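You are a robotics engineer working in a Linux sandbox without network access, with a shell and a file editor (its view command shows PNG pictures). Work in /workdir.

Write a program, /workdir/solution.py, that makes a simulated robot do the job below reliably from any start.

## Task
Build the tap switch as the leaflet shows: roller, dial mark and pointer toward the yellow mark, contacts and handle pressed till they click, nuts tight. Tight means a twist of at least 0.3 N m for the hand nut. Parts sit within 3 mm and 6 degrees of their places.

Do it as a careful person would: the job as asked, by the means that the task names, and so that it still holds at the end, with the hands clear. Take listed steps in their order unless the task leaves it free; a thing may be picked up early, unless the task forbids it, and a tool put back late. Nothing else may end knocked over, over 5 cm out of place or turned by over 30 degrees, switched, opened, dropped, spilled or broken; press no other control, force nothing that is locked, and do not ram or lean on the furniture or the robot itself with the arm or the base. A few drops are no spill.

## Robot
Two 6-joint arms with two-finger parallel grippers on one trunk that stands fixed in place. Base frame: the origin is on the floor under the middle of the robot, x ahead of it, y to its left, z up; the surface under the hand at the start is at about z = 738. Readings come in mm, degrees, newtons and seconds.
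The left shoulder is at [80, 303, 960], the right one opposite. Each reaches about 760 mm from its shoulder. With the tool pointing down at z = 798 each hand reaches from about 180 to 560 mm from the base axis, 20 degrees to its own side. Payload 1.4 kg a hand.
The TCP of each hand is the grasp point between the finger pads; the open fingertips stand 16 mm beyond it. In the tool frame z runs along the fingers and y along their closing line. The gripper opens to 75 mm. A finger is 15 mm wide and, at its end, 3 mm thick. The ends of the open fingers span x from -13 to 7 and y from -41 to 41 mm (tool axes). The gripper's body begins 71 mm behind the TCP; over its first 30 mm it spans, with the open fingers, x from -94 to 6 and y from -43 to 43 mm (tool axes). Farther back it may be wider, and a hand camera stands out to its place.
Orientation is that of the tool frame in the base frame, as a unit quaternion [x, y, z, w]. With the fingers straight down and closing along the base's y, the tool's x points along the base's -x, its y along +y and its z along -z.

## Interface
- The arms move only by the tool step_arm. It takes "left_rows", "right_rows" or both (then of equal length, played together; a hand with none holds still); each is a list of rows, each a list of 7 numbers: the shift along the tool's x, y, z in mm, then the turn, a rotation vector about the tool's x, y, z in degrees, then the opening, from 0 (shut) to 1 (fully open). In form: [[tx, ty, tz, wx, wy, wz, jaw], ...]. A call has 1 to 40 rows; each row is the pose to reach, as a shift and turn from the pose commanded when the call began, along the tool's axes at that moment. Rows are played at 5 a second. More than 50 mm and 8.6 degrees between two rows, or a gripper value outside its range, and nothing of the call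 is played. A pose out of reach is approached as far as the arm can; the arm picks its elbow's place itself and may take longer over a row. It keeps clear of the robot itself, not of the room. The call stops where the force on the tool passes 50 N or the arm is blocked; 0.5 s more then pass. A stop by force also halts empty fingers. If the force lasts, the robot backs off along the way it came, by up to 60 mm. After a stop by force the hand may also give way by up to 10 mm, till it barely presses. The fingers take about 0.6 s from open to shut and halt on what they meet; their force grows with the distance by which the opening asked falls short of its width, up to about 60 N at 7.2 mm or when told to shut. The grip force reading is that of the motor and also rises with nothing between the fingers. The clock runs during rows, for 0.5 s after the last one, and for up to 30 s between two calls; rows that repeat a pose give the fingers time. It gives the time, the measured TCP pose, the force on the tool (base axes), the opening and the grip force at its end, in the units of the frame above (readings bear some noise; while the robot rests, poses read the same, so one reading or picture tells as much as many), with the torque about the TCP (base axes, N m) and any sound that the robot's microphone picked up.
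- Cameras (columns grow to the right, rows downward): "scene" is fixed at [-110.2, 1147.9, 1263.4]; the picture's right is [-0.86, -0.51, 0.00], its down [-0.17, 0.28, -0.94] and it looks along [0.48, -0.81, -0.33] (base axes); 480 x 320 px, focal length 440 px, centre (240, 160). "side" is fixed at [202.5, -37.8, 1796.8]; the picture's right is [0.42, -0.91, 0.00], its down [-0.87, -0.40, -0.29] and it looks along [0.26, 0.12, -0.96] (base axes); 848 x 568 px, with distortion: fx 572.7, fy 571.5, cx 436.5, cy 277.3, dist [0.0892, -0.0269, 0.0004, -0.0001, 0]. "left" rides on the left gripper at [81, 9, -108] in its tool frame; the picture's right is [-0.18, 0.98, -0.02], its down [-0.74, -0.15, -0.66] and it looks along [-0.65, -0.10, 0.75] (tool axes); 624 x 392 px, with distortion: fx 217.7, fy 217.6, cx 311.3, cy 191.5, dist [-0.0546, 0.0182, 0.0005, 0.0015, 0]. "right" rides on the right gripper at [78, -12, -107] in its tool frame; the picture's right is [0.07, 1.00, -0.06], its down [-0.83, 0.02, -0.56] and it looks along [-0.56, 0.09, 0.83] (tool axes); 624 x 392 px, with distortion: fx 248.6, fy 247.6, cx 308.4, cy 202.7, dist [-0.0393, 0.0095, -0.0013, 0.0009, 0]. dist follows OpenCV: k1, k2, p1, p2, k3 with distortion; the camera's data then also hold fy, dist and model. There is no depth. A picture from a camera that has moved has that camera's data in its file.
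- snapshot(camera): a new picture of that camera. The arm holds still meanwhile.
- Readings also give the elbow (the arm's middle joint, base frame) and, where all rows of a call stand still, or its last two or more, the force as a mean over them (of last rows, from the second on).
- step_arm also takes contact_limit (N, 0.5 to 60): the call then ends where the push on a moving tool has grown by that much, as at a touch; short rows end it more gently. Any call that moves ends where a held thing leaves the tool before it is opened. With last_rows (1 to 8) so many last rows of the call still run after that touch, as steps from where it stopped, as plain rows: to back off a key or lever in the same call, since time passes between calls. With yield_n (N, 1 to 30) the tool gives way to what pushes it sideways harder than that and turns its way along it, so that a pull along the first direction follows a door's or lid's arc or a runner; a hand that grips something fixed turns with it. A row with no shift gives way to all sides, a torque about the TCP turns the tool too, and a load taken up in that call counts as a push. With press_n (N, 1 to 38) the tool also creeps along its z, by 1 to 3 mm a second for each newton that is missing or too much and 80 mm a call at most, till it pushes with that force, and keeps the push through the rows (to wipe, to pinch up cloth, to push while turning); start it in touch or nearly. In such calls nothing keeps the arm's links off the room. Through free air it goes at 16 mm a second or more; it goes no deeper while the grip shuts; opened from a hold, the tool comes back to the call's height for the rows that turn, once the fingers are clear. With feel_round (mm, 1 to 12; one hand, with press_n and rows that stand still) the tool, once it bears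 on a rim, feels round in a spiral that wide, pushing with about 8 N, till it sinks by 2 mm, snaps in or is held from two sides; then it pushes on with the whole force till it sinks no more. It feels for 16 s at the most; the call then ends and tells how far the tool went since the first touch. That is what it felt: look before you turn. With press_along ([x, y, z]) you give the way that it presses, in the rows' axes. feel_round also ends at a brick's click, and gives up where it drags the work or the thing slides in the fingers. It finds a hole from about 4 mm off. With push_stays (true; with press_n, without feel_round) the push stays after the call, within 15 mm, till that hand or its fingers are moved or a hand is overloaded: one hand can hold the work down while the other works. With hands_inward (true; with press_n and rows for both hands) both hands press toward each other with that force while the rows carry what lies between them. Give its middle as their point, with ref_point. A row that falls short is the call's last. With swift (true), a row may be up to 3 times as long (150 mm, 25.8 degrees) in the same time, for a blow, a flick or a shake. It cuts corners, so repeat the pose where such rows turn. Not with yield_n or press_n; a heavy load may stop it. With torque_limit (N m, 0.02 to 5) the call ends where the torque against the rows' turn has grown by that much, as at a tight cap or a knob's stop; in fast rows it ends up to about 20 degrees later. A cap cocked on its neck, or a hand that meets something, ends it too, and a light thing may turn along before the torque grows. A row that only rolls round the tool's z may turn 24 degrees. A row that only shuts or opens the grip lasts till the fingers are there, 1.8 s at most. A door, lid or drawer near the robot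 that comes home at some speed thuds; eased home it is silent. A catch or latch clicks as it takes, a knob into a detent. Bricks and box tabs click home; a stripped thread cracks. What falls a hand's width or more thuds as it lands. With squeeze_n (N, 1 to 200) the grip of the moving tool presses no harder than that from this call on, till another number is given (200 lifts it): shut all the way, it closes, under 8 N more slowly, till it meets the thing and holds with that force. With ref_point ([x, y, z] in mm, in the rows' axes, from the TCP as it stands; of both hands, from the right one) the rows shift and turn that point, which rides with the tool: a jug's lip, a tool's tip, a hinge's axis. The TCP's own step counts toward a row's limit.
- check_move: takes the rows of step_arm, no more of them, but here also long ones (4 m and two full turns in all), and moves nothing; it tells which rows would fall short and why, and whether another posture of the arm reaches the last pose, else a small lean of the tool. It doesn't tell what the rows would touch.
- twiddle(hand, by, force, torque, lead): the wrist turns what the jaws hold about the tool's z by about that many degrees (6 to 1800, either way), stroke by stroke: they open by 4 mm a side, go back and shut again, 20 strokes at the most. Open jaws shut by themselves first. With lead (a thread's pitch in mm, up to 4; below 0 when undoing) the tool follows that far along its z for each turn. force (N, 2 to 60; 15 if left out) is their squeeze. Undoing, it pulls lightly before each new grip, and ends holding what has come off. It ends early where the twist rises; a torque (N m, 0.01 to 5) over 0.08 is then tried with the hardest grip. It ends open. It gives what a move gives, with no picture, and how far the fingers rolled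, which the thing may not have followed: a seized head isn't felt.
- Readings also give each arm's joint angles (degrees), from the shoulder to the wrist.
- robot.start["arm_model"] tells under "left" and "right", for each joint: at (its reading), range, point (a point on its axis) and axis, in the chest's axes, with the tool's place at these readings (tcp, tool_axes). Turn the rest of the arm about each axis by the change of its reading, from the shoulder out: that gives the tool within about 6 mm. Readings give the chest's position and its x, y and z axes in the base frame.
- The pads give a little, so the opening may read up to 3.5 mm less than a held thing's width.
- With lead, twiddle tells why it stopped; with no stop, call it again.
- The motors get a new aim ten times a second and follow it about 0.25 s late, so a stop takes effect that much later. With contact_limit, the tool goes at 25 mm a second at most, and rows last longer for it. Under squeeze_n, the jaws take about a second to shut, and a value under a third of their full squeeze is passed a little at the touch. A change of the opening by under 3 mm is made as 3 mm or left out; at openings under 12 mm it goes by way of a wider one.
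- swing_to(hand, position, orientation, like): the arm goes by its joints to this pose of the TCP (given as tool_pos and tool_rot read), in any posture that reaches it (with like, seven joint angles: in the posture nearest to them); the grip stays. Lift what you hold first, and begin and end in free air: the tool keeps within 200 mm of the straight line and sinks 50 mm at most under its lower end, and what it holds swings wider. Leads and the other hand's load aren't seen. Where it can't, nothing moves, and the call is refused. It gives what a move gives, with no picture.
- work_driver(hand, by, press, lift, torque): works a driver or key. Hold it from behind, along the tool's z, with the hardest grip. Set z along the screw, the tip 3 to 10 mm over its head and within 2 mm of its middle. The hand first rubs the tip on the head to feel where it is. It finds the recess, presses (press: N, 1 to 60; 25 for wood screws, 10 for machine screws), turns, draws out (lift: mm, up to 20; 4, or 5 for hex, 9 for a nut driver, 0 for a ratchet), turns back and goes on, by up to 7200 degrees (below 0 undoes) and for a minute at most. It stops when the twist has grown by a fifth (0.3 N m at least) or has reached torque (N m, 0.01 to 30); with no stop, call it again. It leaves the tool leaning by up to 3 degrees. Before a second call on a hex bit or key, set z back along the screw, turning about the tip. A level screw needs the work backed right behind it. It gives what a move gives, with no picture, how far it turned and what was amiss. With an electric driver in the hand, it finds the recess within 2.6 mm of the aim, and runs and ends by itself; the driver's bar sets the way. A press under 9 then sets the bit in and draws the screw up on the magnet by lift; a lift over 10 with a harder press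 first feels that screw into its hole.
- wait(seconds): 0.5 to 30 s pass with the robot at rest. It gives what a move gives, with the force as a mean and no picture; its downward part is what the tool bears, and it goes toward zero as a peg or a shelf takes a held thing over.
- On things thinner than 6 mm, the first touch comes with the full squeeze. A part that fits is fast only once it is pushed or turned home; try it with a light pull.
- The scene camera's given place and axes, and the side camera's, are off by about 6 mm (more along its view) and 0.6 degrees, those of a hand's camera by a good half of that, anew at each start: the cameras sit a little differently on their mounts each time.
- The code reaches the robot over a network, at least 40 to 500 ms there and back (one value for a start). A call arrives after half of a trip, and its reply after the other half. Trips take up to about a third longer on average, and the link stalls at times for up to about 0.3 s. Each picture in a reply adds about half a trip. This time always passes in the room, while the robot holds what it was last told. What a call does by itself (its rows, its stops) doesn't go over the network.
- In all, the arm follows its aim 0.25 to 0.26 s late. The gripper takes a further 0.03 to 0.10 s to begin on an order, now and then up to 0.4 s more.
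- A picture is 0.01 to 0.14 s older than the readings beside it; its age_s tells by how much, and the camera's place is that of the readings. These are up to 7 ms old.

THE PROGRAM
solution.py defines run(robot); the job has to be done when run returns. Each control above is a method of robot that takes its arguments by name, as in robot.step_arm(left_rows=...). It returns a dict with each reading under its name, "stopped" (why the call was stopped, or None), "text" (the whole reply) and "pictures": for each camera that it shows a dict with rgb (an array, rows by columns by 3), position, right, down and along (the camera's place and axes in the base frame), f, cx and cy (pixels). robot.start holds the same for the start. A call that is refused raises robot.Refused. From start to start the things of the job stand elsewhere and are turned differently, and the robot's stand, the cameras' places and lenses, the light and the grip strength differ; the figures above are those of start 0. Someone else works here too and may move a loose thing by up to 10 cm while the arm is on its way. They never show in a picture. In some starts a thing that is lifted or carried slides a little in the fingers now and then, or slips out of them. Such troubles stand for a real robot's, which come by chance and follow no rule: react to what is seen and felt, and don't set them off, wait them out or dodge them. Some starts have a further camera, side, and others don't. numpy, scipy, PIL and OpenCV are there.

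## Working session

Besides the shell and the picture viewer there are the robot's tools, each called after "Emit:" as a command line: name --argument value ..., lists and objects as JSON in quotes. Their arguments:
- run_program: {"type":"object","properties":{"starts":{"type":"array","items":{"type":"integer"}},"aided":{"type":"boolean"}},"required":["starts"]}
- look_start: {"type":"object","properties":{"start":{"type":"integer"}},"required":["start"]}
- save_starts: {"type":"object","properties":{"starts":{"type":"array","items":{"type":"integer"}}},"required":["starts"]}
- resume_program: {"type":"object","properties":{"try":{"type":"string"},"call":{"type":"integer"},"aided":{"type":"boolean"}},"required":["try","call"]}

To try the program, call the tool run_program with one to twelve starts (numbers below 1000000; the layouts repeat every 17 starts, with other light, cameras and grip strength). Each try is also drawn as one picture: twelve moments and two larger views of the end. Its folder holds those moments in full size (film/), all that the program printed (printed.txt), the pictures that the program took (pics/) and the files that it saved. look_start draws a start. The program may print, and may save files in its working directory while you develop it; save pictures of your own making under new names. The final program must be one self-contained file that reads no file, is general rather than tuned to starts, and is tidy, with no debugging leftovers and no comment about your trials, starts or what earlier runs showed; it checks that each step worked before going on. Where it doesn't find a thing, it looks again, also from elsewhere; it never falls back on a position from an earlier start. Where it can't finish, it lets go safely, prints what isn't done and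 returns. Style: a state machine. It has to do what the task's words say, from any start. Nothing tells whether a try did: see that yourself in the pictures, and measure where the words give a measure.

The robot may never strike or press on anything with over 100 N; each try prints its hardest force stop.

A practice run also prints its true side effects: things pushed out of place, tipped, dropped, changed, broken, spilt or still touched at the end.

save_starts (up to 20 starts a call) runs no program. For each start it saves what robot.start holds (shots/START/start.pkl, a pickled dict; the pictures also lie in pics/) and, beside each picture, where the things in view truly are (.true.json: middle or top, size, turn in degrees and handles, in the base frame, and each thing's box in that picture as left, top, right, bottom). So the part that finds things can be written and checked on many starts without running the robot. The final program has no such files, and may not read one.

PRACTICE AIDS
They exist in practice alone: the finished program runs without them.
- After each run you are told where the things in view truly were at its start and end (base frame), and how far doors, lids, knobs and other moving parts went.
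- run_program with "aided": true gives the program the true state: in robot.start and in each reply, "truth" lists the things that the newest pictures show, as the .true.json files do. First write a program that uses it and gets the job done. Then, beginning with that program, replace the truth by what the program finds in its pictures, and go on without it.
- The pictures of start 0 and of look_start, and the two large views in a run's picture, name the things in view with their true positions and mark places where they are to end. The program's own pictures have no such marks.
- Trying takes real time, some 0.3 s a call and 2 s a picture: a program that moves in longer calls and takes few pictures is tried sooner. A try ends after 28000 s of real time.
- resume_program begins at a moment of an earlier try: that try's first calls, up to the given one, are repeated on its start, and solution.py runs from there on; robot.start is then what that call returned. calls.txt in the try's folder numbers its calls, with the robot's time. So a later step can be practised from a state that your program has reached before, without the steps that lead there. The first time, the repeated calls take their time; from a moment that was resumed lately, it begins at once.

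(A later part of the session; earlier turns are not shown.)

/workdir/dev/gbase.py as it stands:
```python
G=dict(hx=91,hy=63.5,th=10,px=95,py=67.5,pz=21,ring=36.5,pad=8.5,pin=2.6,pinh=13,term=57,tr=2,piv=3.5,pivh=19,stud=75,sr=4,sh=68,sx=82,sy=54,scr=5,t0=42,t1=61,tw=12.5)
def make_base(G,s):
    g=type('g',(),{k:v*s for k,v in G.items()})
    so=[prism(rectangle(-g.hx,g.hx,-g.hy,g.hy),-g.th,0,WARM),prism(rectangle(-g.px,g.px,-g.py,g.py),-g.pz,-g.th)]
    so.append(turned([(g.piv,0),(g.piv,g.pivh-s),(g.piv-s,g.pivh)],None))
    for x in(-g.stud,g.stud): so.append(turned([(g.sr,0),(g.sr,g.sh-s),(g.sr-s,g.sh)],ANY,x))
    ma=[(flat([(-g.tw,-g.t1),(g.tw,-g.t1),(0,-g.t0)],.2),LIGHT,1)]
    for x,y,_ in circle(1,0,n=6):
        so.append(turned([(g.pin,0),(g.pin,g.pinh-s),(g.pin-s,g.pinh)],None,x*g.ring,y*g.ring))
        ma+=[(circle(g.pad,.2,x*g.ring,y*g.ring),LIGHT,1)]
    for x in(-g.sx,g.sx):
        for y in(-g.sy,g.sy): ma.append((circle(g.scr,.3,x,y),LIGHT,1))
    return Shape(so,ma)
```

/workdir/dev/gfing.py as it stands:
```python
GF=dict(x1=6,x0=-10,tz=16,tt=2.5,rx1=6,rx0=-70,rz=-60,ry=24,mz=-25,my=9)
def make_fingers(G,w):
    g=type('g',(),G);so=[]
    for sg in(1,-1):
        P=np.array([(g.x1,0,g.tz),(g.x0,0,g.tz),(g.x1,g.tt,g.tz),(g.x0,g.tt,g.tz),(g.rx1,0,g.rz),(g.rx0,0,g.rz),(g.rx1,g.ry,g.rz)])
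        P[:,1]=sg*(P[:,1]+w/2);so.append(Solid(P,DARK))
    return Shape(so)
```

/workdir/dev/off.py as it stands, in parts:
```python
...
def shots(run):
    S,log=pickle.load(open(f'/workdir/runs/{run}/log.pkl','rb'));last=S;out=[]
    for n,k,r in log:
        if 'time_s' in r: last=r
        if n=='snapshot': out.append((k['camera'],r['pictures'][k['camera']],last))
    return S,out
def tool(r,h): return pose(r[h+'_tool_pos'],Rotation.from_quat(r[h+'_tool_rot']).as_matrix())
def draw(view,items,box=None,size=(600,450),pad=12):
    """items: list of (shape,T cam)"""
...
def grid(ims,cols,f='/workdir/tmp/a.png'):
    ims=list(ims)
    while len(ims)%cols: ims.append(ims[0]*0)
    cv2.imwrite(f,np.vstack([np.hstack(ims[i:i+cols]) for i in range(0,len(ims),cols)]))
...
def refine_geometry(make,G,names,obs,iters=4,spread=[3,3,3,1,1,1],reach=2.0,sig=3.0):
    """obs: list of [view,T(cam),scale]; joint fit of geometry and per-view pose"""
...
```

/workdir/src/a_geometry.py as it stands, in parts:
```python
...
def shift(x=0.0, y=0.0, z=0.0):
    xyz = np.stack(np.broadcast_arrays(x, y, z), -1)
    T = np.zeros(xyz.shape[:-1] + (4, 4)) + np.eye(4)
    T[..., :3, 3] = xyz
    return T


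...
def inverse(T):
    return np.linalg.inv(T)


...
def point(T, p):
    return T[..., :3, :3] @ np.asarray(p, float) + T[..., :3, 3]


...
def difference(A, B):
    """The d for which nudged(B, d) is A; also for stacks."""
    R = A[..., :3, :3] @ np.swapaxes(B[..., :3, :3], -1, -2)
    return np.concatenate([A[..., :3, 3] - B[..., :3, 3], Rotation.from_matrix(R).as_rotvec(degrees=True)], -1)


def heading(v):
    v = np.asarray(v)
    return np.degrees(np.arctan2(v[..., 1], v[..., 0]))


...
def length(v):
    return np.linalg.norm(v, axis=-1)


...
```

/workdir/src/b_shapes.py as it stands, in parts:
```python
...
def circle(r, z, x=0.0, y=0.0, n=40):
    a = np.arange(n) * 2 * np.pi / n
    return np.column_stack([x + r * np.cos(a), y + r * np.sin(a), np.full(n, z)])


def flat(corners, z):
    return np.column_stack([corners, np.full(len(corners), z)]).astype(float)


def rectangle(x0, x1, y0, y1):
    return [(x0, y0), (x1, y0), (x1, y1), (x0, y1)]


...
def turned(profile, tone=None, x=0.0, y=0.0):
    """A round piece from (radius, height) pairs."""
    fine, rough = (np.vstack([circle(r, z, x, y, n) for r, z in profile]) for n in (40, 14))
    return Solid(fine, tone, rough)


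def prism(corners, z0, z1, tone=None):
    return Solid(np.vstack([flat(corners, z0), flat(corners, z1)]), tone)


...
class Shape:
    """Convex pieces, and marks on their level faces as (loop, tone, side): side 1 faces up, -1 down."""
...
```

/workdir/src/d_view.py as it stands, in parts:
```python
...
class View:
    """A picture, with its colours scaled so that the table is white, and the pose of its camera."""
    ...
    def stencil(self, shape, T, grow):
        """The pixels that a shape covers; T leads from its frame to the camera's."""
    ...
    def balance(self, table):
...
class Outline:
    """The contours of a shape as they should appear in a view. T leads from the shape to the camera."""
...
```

```bash
cd /workdir && cat dev/kin.py dev/exh.py dev/exp4.py mont.py
```

```text
import numpy as np, cv2, time, pickle, os, sys
from scipy.spatial.transform import Rotation as Rot
from scipy.optimize import least_squares
def rotv(v): return cv2.Rodrigues(np.asarray(v,float))[0]
def logr(R): return Rot.from_matrix(R).as_rotvec()
def Rz(d): return rotv([0,0,np.radians(d)])
def Ry(d): return rotv([0,np.radians(d),0])
def Rx(d): return rotv([np.radians(d),0,0])
DOWN=np.diag([-1.,1,-1])
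J=[0,1,3,4,5,6]
class Kin:
    def __init__(s,m,chest):
        s.at=np.array(m['at'])[J]; s.rng=np.array(m['range'])[J]
        s.pt=np.array(m['point'])[J]+chest; s.ax=np.array(m['axis'])[J]; s.ax/=np.linalg.norm(s.ax,axis=1)[:,None]
        s.tcp=np.array(m['tcp'])+chest; s.R=Rot.from_matrix(np.array(m['tool_axes']).T).as_matrix()
    def fk(s,q,full=False):
        R=np.eye(3);t=np.zeros(3);P=[];A=[]
        for i in range(6):
            P.append(R@s.pt[i]+t);A.append(R@s.ax[i])
            r=rotv(s.ax[i]*np.radians(q[i]-s.at[i]))
            t=t+R@(s.pt[i]-r@s.pt[i]);R=R@r
        if full: return R@s.tcp+t,R@s.R,np.array(P),np.array(A)
        return R@s.tcp+t,R@s.R
    def ik(s,p,R,q):
        q=np.array(q,float)
        for it in range(60):
            p0,R0,P,A=s.fk(q,True)
            e=np.r_[p-p0,200*logr(R@R0.T)]
            if np.linalg.norm(e)<.05: break
            Jm=np.vstack([np.cross(A,p0-P).T,200*A.T])
            d=np.degrees(np.linalg.solve(Jm.T@Jm+25*np.eye(6),Jm.T@e))
            q=np.clip(q+d*min(1,20/abs(d).max()),s.rng[:,0],s.rng[:,1])
        return q,np.linalg.norm(e)
np.set_printoptions(precision=2,suppress=True,linewidth=200)
class X:
    def __init__(s,robot):
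        s.r=robot;s.log=[];s.last=robot.start;s.cmd={h:s.pose(h) for h in('left','right')};s.jaw={'left':1,'right':1}
    def pose(s,h): return np.array(s.last[h+'_tool_pos']),Rot.from_quat(s.last[h+'_tool_rot']).as_matrix()
    def call(s,n,**k):
        r=getattr(s.r,n)(**k); s.log.append((n,k,r))
        if 'time_s' in r: s.last=r
        return r
    def rep(s,h,tag=''):
        p,R=s.pose(h);r=s.last
        print(tag,'pos',p,'err',p-s.cmd[h][0],np.degrees(logr(R@s.cmd[h][1].T)),'F',r[h+'_wrist_force'],'w',r[h+'_width'],r[h+'_grip_force'],r['stopped'])
    def swing(s,h,p,R):
        p=np.array(p,float)
        try: s.call('swing_to',hand=h,position=p.tolist(),orientation=Rot.from_matrix(R).as_quat().tolist())
        except s.r.Refused as e: print('refused',p);return False
        s.cmd[h]=(p,R);return True
    def move(s,h,d,n=1,jaw=None,hold=0,**k):
        p,R=s.cmd[h]
        if jaw is not None: s.jaw[h]=jaw
        rows=[list(R.T@np.array(d,float)*min(1,(i+1)/n))+[0,0,0,s.jaw[h]] for i in range(n+hold)]
        r=s.call('step_arm',**{h+'_rows':rows},**k);s.cmd[h]=(p+d,R);return r
    def snap(s,c): return s.call('snapshot',camera=c)
    def save(s): pickle.dump((s.r.start,s.log),open('log.pkl','wb'))
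    def kin(s,h): return Kin(s.r.start['arm_model'][h],np.array(s.r.start['chest position']))
    def q(s,h): return np.array(s.last[h+'_joint angles'])[J]
    def jac(s,h,q):
        p,R,P,A=s.kin(h).fk(q,True);return np.vstack([np.cross(A,p-P).T/1000,A.T])
    def spring(s,h):
        q=s.q(h);qc,e=s.kin(h).ik(*s.cmd[h],q);tau=KQ*np.radians(qc-q)
        return np.linalg.lstsq(s.jac(h,q)[:3].T,tau,rcond=None)[0]
    def biased(s,h,p,R,F):
        k=s.kin(h);q,e=k.ik(p,R,s.q(h));return k.fk(q+np.degrees(s.jac(h,q)[:3].T@F/KQ))
    def path(s,h,poses,jaw=None,**k):
        p0,R0=s.cmd[h]
        if jaw is not None: s.jaw[h]=jaw
        rows=[list(R0.T@(p-p0))+list(np.degrees(logr(R0.T@R)))+[s.jaw[h]] for p,R in poses]
        r=s.call('step_arm',**{h+'_rows':rows},**k);s.cmd[h]=poses[-1] if not r['stopped'] else s.pose(h);return r
    def to(s,h,p,R,n,F=(0,0,0),**k):
        p,R=s.biased(h,np.array(p,float),R,np.array(F,float));p0,R0=s.cmd[h];w=logr(R@R0.T)
        return s.path(h,[(p0+(p-p0)*(i+1)/n,rotv(w*(i+1)/n)@R0) for i in range(n)],**k)
    def tr(s,name='base'): return [(t['centre'],t['yaw'],t['tilt']) for t in s.snap('side')['truth'] if name in t['name']]
KQ=np.array([80,80,80,40,10,10.])
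def run(robot):
    x=X(robot);rng=np.random.default_rng(1)
    b=[t for t in robot.start['truth'] if 'base' in t['name']][0];c=np.array(b['centre']);c[2]=b['foot_top_z'][0]+25
    park={'left':[280,450,980],'right':[280,-450,980]}
    for h in park: x.swing(h,park[h],DOWN);x.snap(h)
    for h in park:
        k=x.kin(h);n=0
        for j in (.66,.33,0): x.move(h,[0,0,0],jaw=j);x.snap(h)
        for it in range(4000):
            p=np.array([rng.uniform(250,600),rng.uniform(-350,350),rng.uniform(900,1000)]);t=rng.uniform(-40,40)
            R=Rz(rng.uniform(-180,180))@Ry(-t)@Rx(rng.uniform(-20,20))@DOWN
            cam=p+R@[80,0,-108];d=c-cam;d=R.T@d
            if np.linalg.norm(d)>330 or d@[-.3,0,.954]/np.linalg.norm(d)<.93: continue
            q,e=k.ik(p,R,x.q(h))
            if e>.1 or q[2]<30: continue
            if x.swing(h,p,R):
                x.call('wait',seconds=.5);x.snap(h);n+=1
            if n>=36: break
        x.swing(h,park[h],DOWN)
    x.save()
#!/usr/bin/env python3
"""mont.py out cols scale [crop=x0,y0,x1,y1] [rot] files..."""
import sys,cv2,numpy as np,os
a=sys.argv[1:];out=a[0];cols=int(a[1]);sc=float(a[2]);a=a[3:]
crop=None;rot=False
while a and (a[0].startswith('crop=') or a[0]=='rot'):
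    if a[0]=='rot': rot=True
    else: crop=list(map(int,a[0][5:].split(',')))
    a=a[1:]
ims=[]
for f in a:
    im=cv2.imread(f)
    if crop: im=im[crop[1]:crop[3],crop[0]:crop[2]]
    if rot: im=im[::-1,::-1].copy()
    im=cv2.resize(im,None,fx=sc,fy=sc,interpolation=cv2.INTER_CUBIC if sc>1 else cv2.INTER_AREA)
    if ims: im=cv2.resize(im,ims[0].shape[1::-1])
    cv2.putText(im,os.path.basename(f)[:-4],(3,14),0,.5,(0,0,255),1,cv2.LINE_AA);ims.append(im)
while len(ims)%cols: ims.append(ims[0]*0)
cv2.imwrite(out,np.vstack([np.hstack(ims[i:i+cols]) for i in range(0,len(ims),cols)]))
```

View /workdir/start0/pics/000_side.png

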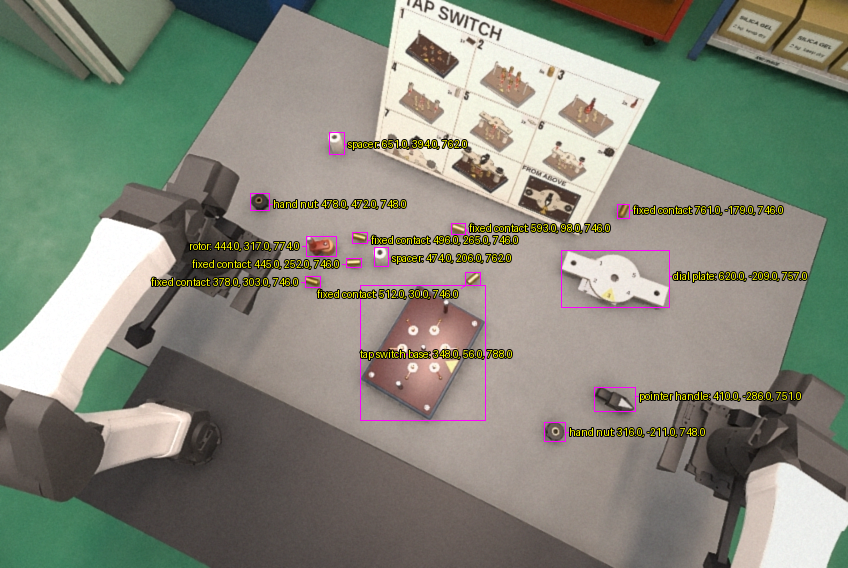

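```bash
cd /workdir && ls runs/004_start0/pics | grep png | tr '\n' ' '; ls runs/005_start0/pics | grep png | tr '\n' ' '; cat dev/exp1.py dev/exp2.py; cat start0/pics/000_side.json | head -50
```

```text
000_left.png 000_right.png 000_scene.png 000_side.png 003_left.png 005_left.png 007_left.png 009_left.png 012_left.png 014_left.png 017_left.png 019_left.png 022_left.png 024_left.png 026_left.png 028_left.png 031_left.png 033_left.png 035_left.png 039_right.png 041_right.png 043_right.png 045_right.png 049_right.png 051_right.png 053_right.png 056_right.png 000_left.png 000_right.png 000_scene.png 000_side.png 003_right.png 005_right.png 006_left.png 009_right.png 011_right.png 013_right.png 015_right.png 016_left.png 019_left.png 023_left.png 025_left.png 028_left.png 030_left.png 032_left.png 034_left.png 036_left.png 038_left.png 041_left.png 043_left.png 045_left.png 047_left.png 049_left.png 051_left.png 054_left.png 056_left.png 058_left.png 060_left.png 062_left.png 064_left.png 067_left.png 069_left.png 071_left.png 073_left.png 075_left.png 077_left.png 080_left.png 082_left.png 084_left.png 086_left.png 088_left.png 090_left.png 093_left.png 095_left.png 097_left.png 099_left.png 102_left.png 104_left.png 106_side.png 108_side.png 111_side.png 113_side.png 115_side.png 117_side.png 120_side.png 122_side.png 124_side.png 126_side.png def run(robot):
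    print(os.getcwd(),os.listdir('.'),os.cpu_count())
    S=robot.start
    print([k for k in S]); print(S.get('truth'))
    log=[]
    def call(n,**k):
        t=time.time(); r=getattr(robot,n)(**k); log.append((n,k,r))
        print(n,'real %.1f'%(time.time()-t),'t',r.get('time_s'),'pics',list(r.get('pictures',{})),r['stopped'])
        return r
    def swing(h,p,R):
        r=call('swing_to',hand=h,position=list(map(float,p)),orientation=Rot.from_matrix(R).as_quat().tolist())
        print('   err',np.array(r[h+'_tool_pos'])-p,np.degrees(logr(Rot.from_quat(r[h+'_tool_rot']).as_matrix()@R.T)).round(2),r[h+'_wrist_force'],r[h+'_joint angles'])
        return r
    r=call('step_arm',left_rows=[[0,0,-10,0,0,0,1]]); print(r['text'])
    r=call('check_move',left_rows=[[0,0,-10,0,0,0,1]]); print(r['text'])
    r=call('snapshot',camera='left'); print(r['text'], [k for k in r])
    c=np.array([348,56,760.])
    for h,views in (('left',[(0,0,[0,0,180]),(0,0,[0,0,120]),(-60,0,[0,0,120]),(-120,0,[0,0,120]),(-60,25,[-30,50,120]),(-60,-25,[0,0,120]),(50,0,[0,0,120])]),('right',[(0,0,[0,0,180]),(60,0,[0,0,120]),(90,0,[0,0,110]),(90,30,[0,-70,80]),(90,45,[0,-70,60]),(60,-25,[0,0,120])])):
        for yaw,tilt,off in views:
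            try:
                swing(h,c+off,Rz(yaw)@Ry(-tilt)@DOWN); call('snapshot',camera=h)
            except robot.Refused as e: print('refused',e)
        if h=='left':
            for p,yaw,tilt in (([430,300,880],0,0),([430,310,850],0,30),([378,303,800],80,20),([378,303,800],-80,20),([474,206,830],0,20),([478,472,810],20,20),([600,150,950],-10,45),([300,400,950],0,0)):
                try:
                    swing(h,np.array(p,float),Rz(yaw)@Ry(-tilt)@DOWN); call('snapshot',camera=h)
                except robot.Refused as e: print('refused',e)
    h='right'
    for p,yaw,tilt in (([410,-286,900],0,0),([410,-286,810],0,20),([316,-211,800],0,0),([600,-209,860],0,10),([570,-209,830],0,40)):
        try:
            swing(h,np.array(p,float),Rz(yaw)@Ry(-tilt)@DOWN); call('snapshot',camera=h)
        except robot.Refused as e: print('refused',e)
    pickle.dump((S,log),open('log.pkl','wb'))
def run(robot):
    x=X(robot)
    x.swing('left',[380,60,950],Rz(0)@DOWN)
    x.swing('right',[400,-130,1020],Rz(90)@Ry(-45)@DOWN);x.snap('right')
    x.move('left',[0,0,0],jaw=.2);x.snap('right');x.snap('left')
    x.swing('left',[380,60,950],Rz(-90)@DOWN);x.snap('right')
    x.move('left',[0,0,0],jaw=1);x.snap('right')
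    x.swing('left',[380,60,950],Rz(70)@DOWN);x.snap('right')
    x.move('left',[0,0,0],jaw=0);x.snap('right');x.snap('left');x.rep('left','shut')
    x.move('left',[0,0,0],jaw=.5);x.snap('left');x.rep('left','half')
    x.swing('right',[350,-350,950],DOWN)
    h='left'
    x.swing(h,[426,49,870],Rz(-90)@DOWN);x.rep(h)
    for ax in range(3):
        for sg in (1,1,1,1,1,1,-1,-1,-1,-1,-1,-1):
            x.move(h,np.eye(3)[ax]*sg);x.rep(h,f'{ax}{sg:+d}');x.snap(h)
    x.move(h,[0,0,-70],n=8);x.rep(h,'down');x.snap(h)
    x.move(h,[0,0,0],jaw=0);x.rep(h,'grip');x.snap(h)
    for i in range(6):
        r=x.move(h,[0,-20,0],n=4);x.rep(h,'drag');print([t for t in x.snap('side')['truth'] if 'base' in t['name']])
    for i in range(4):
        r=x.move(h,[0,0,6],n=2);x.rep(h,'lift');print([t for t in x.snap('side')['truth'] if 'base' in t['name']])
    x.move(h,[0,0,-24],n=6);x.move(h,[0,0,0],jaw=.5);x.move(h,[0,0,100],n=6)
    x.save()
{"position": [202.5, -37.8, 1796.8], "right": [0.4199, -0.9076, 0.0], "down": [-0.8688, -0.402, -0.2891], "along": [0.2623, 0.1214, -0.9573], "f": 572.7, "cx": 436.5, "cy": 277.3, "fy": 571.5, "dist": [0.0892, -0.0269, 0.0004, -0.0001, 0], "model": "radial", "age_s": 0.1}
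```

```bash
cd /workdir/runs/004_start0/pics && /workdir/mont.py /workdir/tmp/a.png 3 1 rot 019_left.png 022_left.png 024_left.png 026_left.png 028_left.png 031_left.png 033_left.png 051_right.png 056_right.png
```

```text
(no output)
```

View /workdir/tmp/a.png

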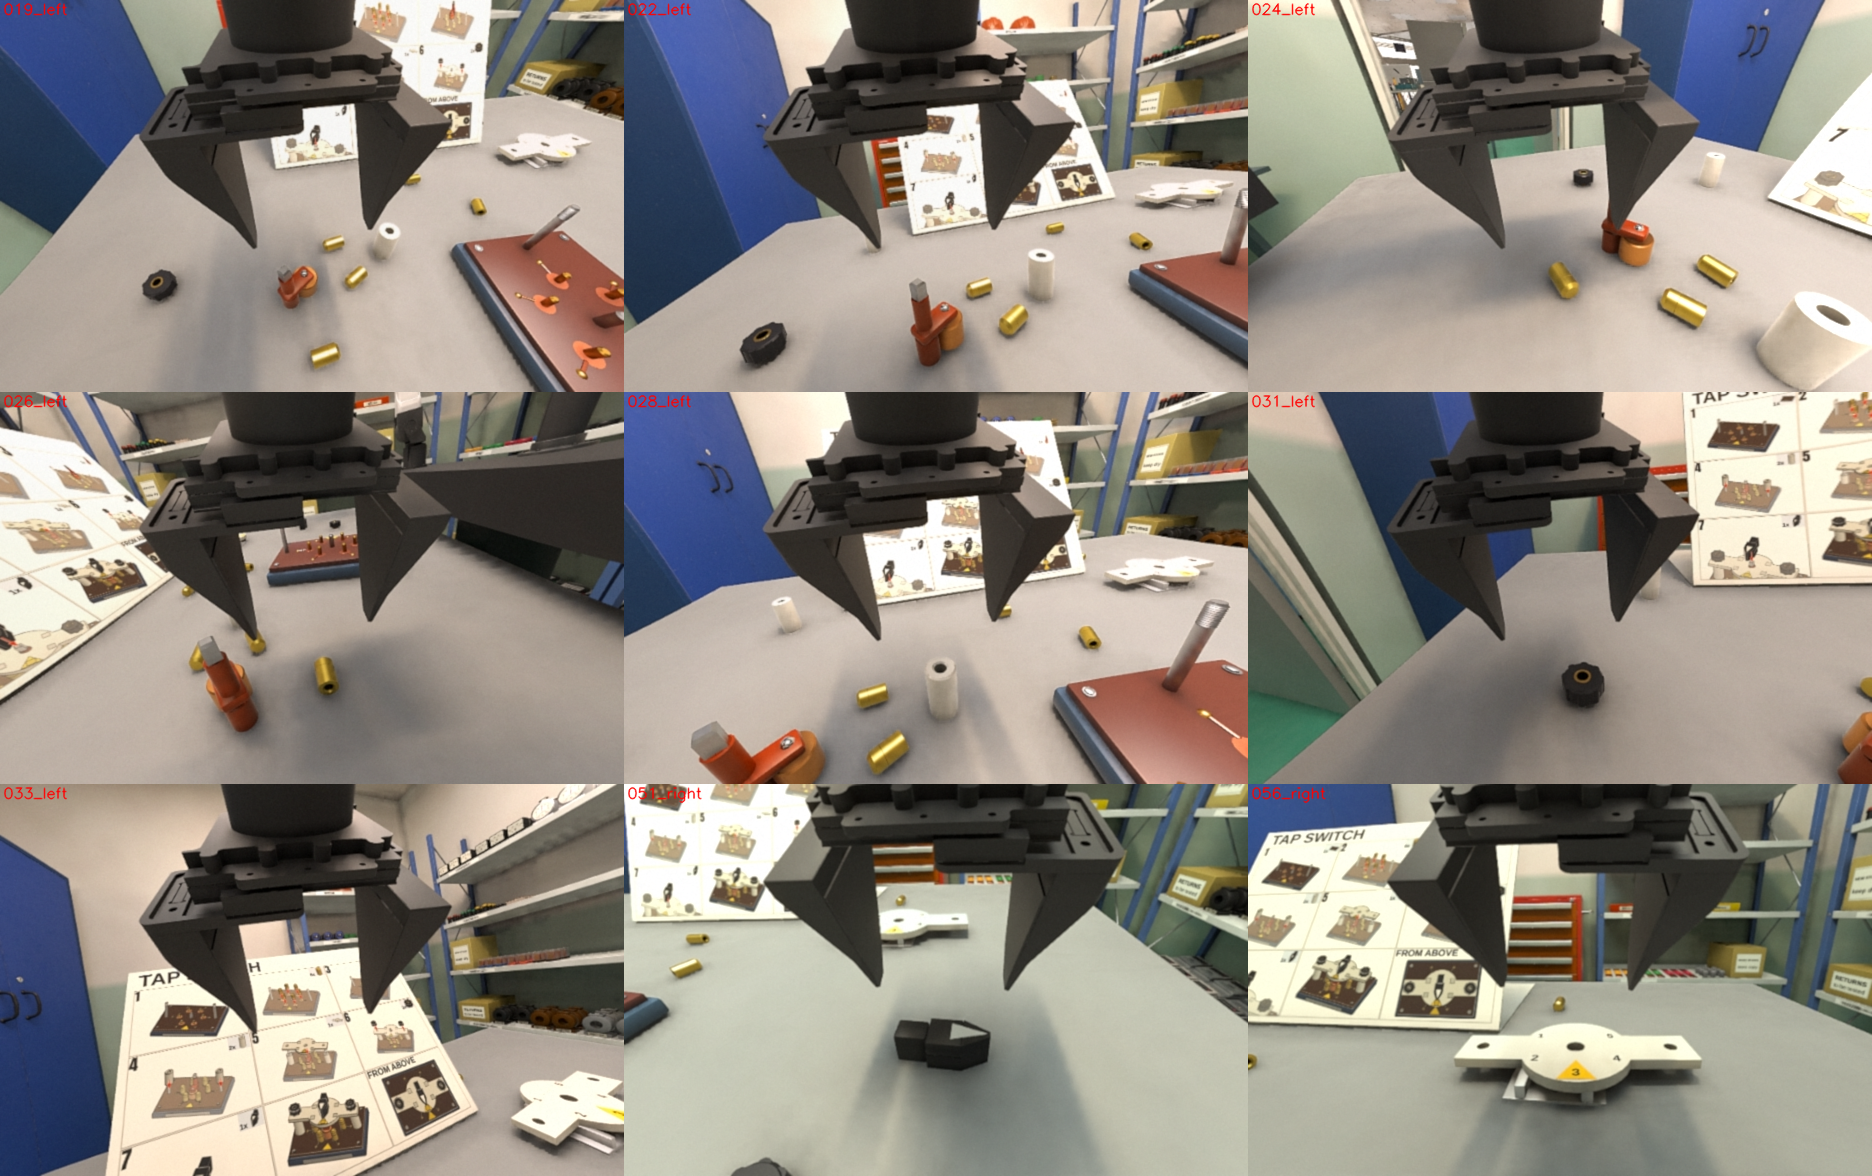

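```bash
cd /workdir && cat > src/c_kinematics.py <<'EOF'


# ---------------------------------------------------------------- kinematics

DOWN = rot("y", 180)
JOINT_AXES = "zyyyzx"
LINKS = [shift(20) @ rot("y", -90), shift(264), shift(245, 0, 60), shift(74), shift(), shift(166.3, 0, -44) @ rot("y", 90)]
JOINT_LOW = np.array([-145.0, -88, 16, -88, -88, -118])
JOINT_HIGH = np.array([145.0, 118, 175, 88, 88, 118])
STIFFNESS = np.array([80.0, 80, 80, 40, 10, 10]) * 1000 * np.pi / 180  # N mm per degree


def chain(root, joints):
    """The frames of the six joints and of the tool."""
    frames = [root + np.zeros(np.shape(joints)[:-1] + (4, 4))]
    for i, (axis, link) in enumerate(zip(JOINT_AXES, LINKS)):
        frames.append(frames[-1] @ rot(axis, np.asarray(joints)[..., i]) @ link)
    return frames


def levers(frames, p):
    """Torque on each joint (N mm) from one newton at the point p."""
    axes = np.array([frame[:3, "xyz".index(axis)] for frame, axis in zip(frames, JOINT_AXES)])
    return np.cross(axes, p - np.array(frames)[:6, :3, 3])


def solve_joints(root, T):
    """Joint angles for tool poses, and how many degrees they keep from their limits (below 0: out of reach)."""
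    wrist = point(T, (-44, 0, -166.3)) - root[:3, 3]
    azimuth = heading(wrist)
    local = rot("z", -azimuth) @ T
    z = local[..., :3, 2]
    yaw, pitch = np.degrees(np.arcsin(np.clip(z[..., 1], -1, 1))), np.arctan2(-z[..., 2], z[..., 0])
    roll = heading((rot("z", -yaw) @ rot("y", -np.degrees(pitch)) @ local)[..., 1:3, 1])
    out, up = length(wrist[..., :2]) - 20 - 74 * np.cos(pitch), wrist[..., 2] + 74 * np.sin(pitch)
    upper, fore, crank = 264, np.hypot(245, 60), np.arctan2(60, 245)
    bend = np.arccos(np.clip((out ** 2 + up ** 2 - upper ** 2 - fore ** 2) / (2 * upper * fore), -1, 1))
    shoulder = np.arctan2(out, up) - np.arctan2(fore * np.sin(bend), upper + fore * np.cos(bend))
    elbow = bend + crank
    joints = np.stack([azimuth, *np.degrees([shoulder, elbow, pitch - shoulder - elbow]), yaw, roll], -1)
    return joints, np.minimum(joints - JOINT_LOW, JOINT_HIGH - joints).min(-1)
EOF
cat >> dev/off.py <<'EOF'
def joints(r,h):
    q=np.array(r[h+'_joint angles']);s=1 if h=='left' else -1
    return np.array([-s*q[0],q[1],q[3],q[4],s*(q[5]-90),-s*q[6]])
def root(S,h): return shift(*(np.array(S['chest position'])+[60,300 if h=='left' else -300,0]))
EOF
cat > tmp/k1.py <<'EOF'
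exec(open('/workdir/dev/off.py').read())
for run in ['007_start0','007_start4','007_start11','007_start14']:
    S,sh=shots(run);print(run,S['chest position'],S['chest axes'])
    for h in HANDS:
        E=[];E2=[];C=[]
        for c,p,r in sh:
            if c!=h: continue
            R0=shift(60,300 if h=='left' else -300,960)
            q=joints(r,h);T=chain(R0,q)[-1];E.append(difference(tool(r,h),T));E2.append(solve_joints(R0,tool(r,h))[0]-q)
            C.append(difference(inverse(tool(r,h))@View(p).pose,np.eye(4)))
        print(h,np.mean(E,0),np.std(E,0),np.mean(E2,0),np.std(E2,0));print('   ',np.mean(C,0),np.std(C,0))
B=pickle.load(open('tmp/baseposes.pkl','rb'));print(list(B)[:5])
EOF
python tmp/k1.py
```

```text
007_start0 [0.0, 0.1, 959.9] [[1.0, -0.0001, 0.0], [0.0001, 1.0, 0.0], [0.0, 0.0, 1.0]]
left [ 0.01 -0.   -0.   -0.    0.01 -0.  ] [0.22 0.22 0.24 0.05 0.06 0.06] [  0.     0.01  -0.01 -90.    -0.01   0.01] [0.03 0.05 0.06 0.07 0.04 0.06]
    [  81.65   10.07 -107.75  -31.13  -35.08   95.67] [0.17 0.2  0.15 0.06 0.06 0.05]
right [ 0.05 -0.05 -0.02 -0.01  0.01 -0.01] [0.21 0.2  0.2  0.04 0.06 0.06] [ -0.01   0.02  -0.03 -89.97   0.     0.  ] [0.03 0.06 0.09 0.08 0.05 0.06]
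    [  77.24  -11.64 -107.02  -30.    -22.98   84.22] [0.13 0.16 0.15 0.07 0.06 0.05]
007_start4 [-0.1, 0.1, 960.0] [[1.0, -0.0005, 0.0], [0.0005, 1.0, 0.0], [0.0, 0.0, 1.0]]
left [-0.01 -0.05  0.02  0.   -0.01 -0.02] [0.22 0.2  0.25 0.05 0.07 0.05] [ -0.01  -0.01   0.01 -90.01   0.     0.01] [0.04 0.05 0.06 0.07 0.05 0.05]
    [  82.11   10.69 -106.92  -27.88  -25.18   97.82] [0.17 0.19 0.18 0.05 0.05 0.04]
right [ 0.08  0.01 -0.   -0.01 -0.02 -0.  ] [0.28 0.2  0.24 0.06 0.06 0.07] [  0.     0.    -0.   -90.01  -0.02  -0.  ] [0.04 0.09 0.17 0.13 0.06 0.07]
    [  79.9   -12.57 -110.52  -30.11  -29.78   78.38] [0.19 0.2  0.15 0.05 0.06 0.05]
007_start11 [-0.1, -0.1, 960.0] [[1.0, 0.0, 0.0], [0.0, 1.0, 0.0], [0.0, 0.0, 1.0]]
left [-0.08  0.01 -0.1   0.01  0.   -0.01] [0.25 0.21 0.28 0.05 0.05 0.07] [ -0.01  -0.01   0.03 -90.02   0.01  -0.  ] [0.04 0.08 0.14 0.11 0.06 0.06]
    [  85.18   11.6  -110.21  -29.13  -36.76   87.64] [0.17 0.17 0.14 0.06 0.05 0.04]
right [ 0.02  0.04  0.01 -0.   -0.   -0.  ] [0.24 0.22 0.26 0.06 0.05 0.05] [  0.01   0.02  -0.03 -89.98  -0.     0.01] [0.05 0.04 0.07 0.06 0.06 0.06]
    [  82.92   -3.35 -104.89  -29.75  -27.51   80.86] [0.2  0.22 0.17 0.04 0.06 0.06]
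007_start14 [0.1, -0.0, 960.0] [[1.0, -0.0003, 0.0], [0.0003, 1.0, 0.0], [0.0, 0.0, 1.0]]
left [-0.01 -0.02 -0.02 -0.01  0.01 -0.  ] [0.21 0.19 0.22 0.06 0.05 0.07] [  0.     0.01  -0.01 -89.99  -0.01  -0.  ] [0.03 0.06 0.08 0.06 0.05 0.07]
    [  81.49   13.05 -105.81  -21.26  -30.85   89.57] [0.21 0.19 0.14 0.07 0.06 0.05]
right [-0.   -0.06 -0.01  0.   -0.   -0.  ] [0.23 0.24 0.27 0.06 0.07 0.07] [ -0.01  -0.01   0.02 -90.01   0.01  -0.01] [0.04 0.07 0.11 0.1  0.06 0.06]
    [  82.93  -12.32 -110.17  -29.57  -26.14   80.28] [0.27 0.16 0.21 0.07 0.09 0.05]
[('007_start0', 4), ('007_start0', 5), ('007_start0', 6), ('007_start0', 7), ('007_start0', 8)]
```

```bash
cd /workdir && sed -i 's/pitch - shoulder - elbow\]/pitch + np.pi \/ 2 - shoulder - elbow]/' src/c_kinematics.py && cat > tmp/k2.py <<'EOF'
exec(open('/workdir/dev/off.py').read());exec(open('/workdir/dev/gbase.py').read())
B=pickle.load(open('tmp/baseposes.pkl','rb'));ims=[]
for run in ['007_start0','007_start4','007_start11','007_start14']:
    S,sh=shots(run)
    ks=sorted([k for k in B if k[0]==run],key=lambda k:length(B[k][0][:3,3]))
    for k in ks[:1]:
        v=View(sh[k[1]][1]);ims.append(draw(v,[(make_base(G,B[k][2]),B[k][0])],size=(900,640)))
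grid(ims,2)
EOF
python tmp/k2.py
```

```text
(no output)
```

View /workdir/tmp/a.png

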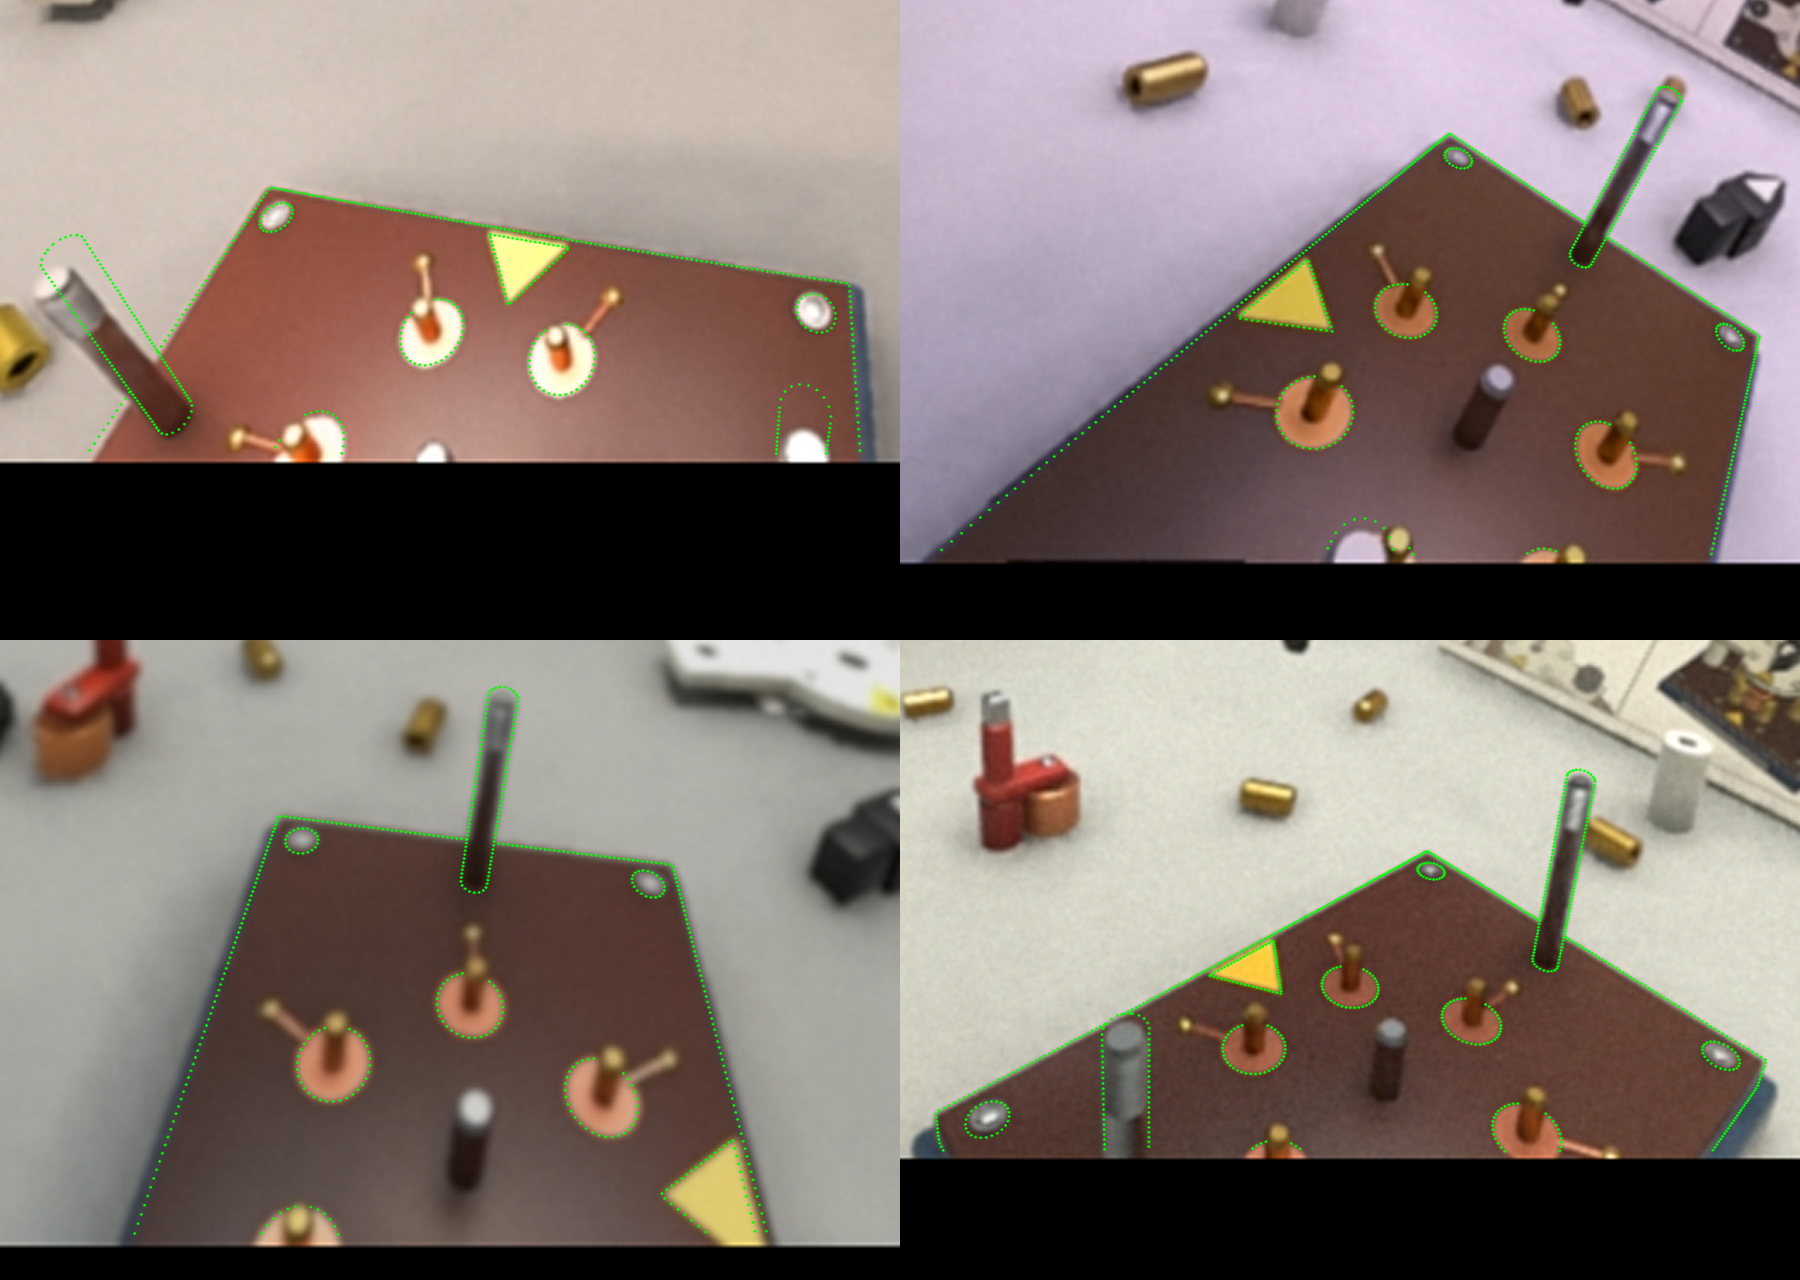

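```bash
cd /workdir && cat > dev/gbase.py <<'EOF'
G=dict(hx=91,hy=63.5,th=10,px=95,py=67.5,pz=21,ring=36.5,pad=8.5,padz=.3,pin=2.6,pint=2.2,pinh=13,term=57,tr=2,tz=2,piv=3.5,pivt=3,pivh=19,stud=75,sr=4,st=3,sh=67.5,sx=82,sy=54,scr=5,scz=.5,t0=42,t1=61,tw=12.5)
def make_base(G,s):
    g=type('g',(),{k:v*s for k,v in G.items()})
    so=[prism(rectangle(-g.hx,g.hx,-g.hy,g.hy),-g.th,0,WARM),prism(rectangle(-g.px,g.px,-g.py,g.py),-g.pz,-g.th)]
    so.append(turned([(g.piv,0),(g.piv,g.pivh-s),(g.pivt,g.pivh)],None))
    ma=[(flat([(-g.tw,-g.t1),(g.tw,-g.t1),(0,-g.t0)],.2),LIGHT,1),(circle(g.pivt,g.pivh),LIGHT,1)]
    for x in(-g.stud,g.stud): so.append(turned([(g.sr,0),(g.sr,g.sh-s),(g.st,g.sh)],ANY,x))
    for x,y,_ in circle(1,0,n=6):
        so.append(turned([(g.pin,0),(g.pin,g.pinh-s),(g.pint,g.pinh)],None,x*g.ring,y*g.ring))
        ma+=[(circle(g.pad,g.padz,x*g.ring,y*g.ring),LIGHT,1),(circle(g.tr,g.tz,x*g.term,y*g.term),LIGHT,1),(circle(g.pint,g.pinh,x*g.ring,y*g.ring),LIGHT,1)]
    for x in(-g.sx,g.sx):
        for y in(-g.sy,g.sy): ma.append((circle(g.scr,g.scz,x,y),LIGHT,1))
    return Shape(so,ma)
EOF
cat > tmp/k3.py <<'EOF'
exec(open('/workdir/dev/off.py').read());exec(open('/workdir/dev/gbase.py').read());exec(open('/workdir/dev/gfing.py').read())
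B=pickle.load(open('tmp/baseposes.pkl','rb'));obs=[];keys=[]
for run in ['007_start0','007_start4','007_start11','007_start14']:
    S,sh=shots(run)
    for k in B:
        if k[0]!=run: continue
        h,p,r=sh[k[1]];v=View(p);T,sc,s=B[k]
        v.free=1-v.stencil(make_fingers(GF,r[h+'_width']),inverse(v.pose)@tool(r,h),6);v.balance(738)
        if length(T[:3,3])<270 and sc>.6 and Outline(v,make_base(G,s),T).share>.7: obs.append([v,T,s]);keys.append(k)
print(len(obs));obs=obs[::max(1,len(obs)//60)]
refine_geometry(make_base,G,[k for k in G if k not in('px','py','pz','stud','pin','piv')],obs,iters=4)
EOF
time python tmp/k3.py
```

```text
15
0 score 0.827 swell [-0.02  0.   -0.92  0.   -0.61] step 1.13
1 score 0.863 swell [-0.04  0.   -1.1   0.   -0.67] step 0.58
2 score 0.864 swell [-0.04  0.   -1.14  0.   -0.63] step 1.55
3 score 0.864 swell [-0.03  0.   -1.15  0.   -0.63] step 1.77
{'hx': 91.55, 'hy': 63.92, 'th': 13.29, 'px': 95.0, 'py': 67.5, 'pz': 21.0, 'ring': 36.46, 'pad': 8.37, 'padz': 0.22, 'pin': 2.6, 'pint': 1.66, 'pinh': 13.3, 'term': 56.52, 'tr': 1.34, 'tz': 0.53, 'piv': 3.5, 'pivt': 2.92, 'pivh': 20.25, 'stud': 75.0, 'sr': 4.31, 'st': 3.88, 'sh': 65.35, 'sx': 81.08, 'sy': 53.71, 'scr': 4.21, 'scz': 1.35, 't0': 42.0, 't1': 61.19, 'tw': 12.82}
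real	0m13.944s
user	0m14.023s
sys	0m0.120s
```

```bash
cd /workdir && sed -i 's/length(T\[:3,3\])<270 and sc>.6 and Outline(v,make_base(G,s),T).share>.7/sc>.6 and Outline(v,make_base(G,s),T).share>.45/; s/len(obs)\/\/60/len(obs)\/\/100/' tmp/k3.py && time python tmp/k3.py; python - <<'EOF'
import pickle,numpy as np
B=pickle.load(open('/workdir/tmp/baseposes.pkl','rb'))
print(np.percentile([np.linalg.norm(b[0][:3,3]) for b in B.values()],[0,10,50,90,100]))
EOF
```

```text
288
0 score 0.814 swell [ 0.13  0.   -0.53  0.   -0.49] step 1.73
1 score 0.862 swell [ 0.11  0.   -0.57  0.   -0.49] step 1.03
2 score 0.869 swell [ 0.11  0.   -0.6   0.   -0.5 ] step 0.36
3 score 0.870 swell [ 0.11  0.   -0.61  0.   -0.47] step 0.24
{'hx': 91.09, 'hy': 63.26, 'th': 6.9, 'px': 95.0, 'py': 67.5, 'pz': 21.0, 'ring': 36.45, 'pad': 8.26, 'padz': 0.3, 'pin': 2.6, 'pint': 1.53, 'pinh': 13.25, 'term': 56.45, 'tr': 1.3, 'tz': 0.67, 'piv': 3.5, 'pivt': 2.8, 'pivh': 20.06, 'stud': 75.0, 'sr': 4.21, 'st': 3.8, 'sh': 65.43, 'sx': 81.02, 'sy': 53.67, 'scr': 4.04, 'scz': 1.35, 't0': 42.13, 't1': 61.13, 'tw': 12.77}
[226.13160079 270.71999064 308.60896782 330.14163006 717.73717597]
real	1m49.234s
user	1m48.560s
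sys	0m0.868s
```

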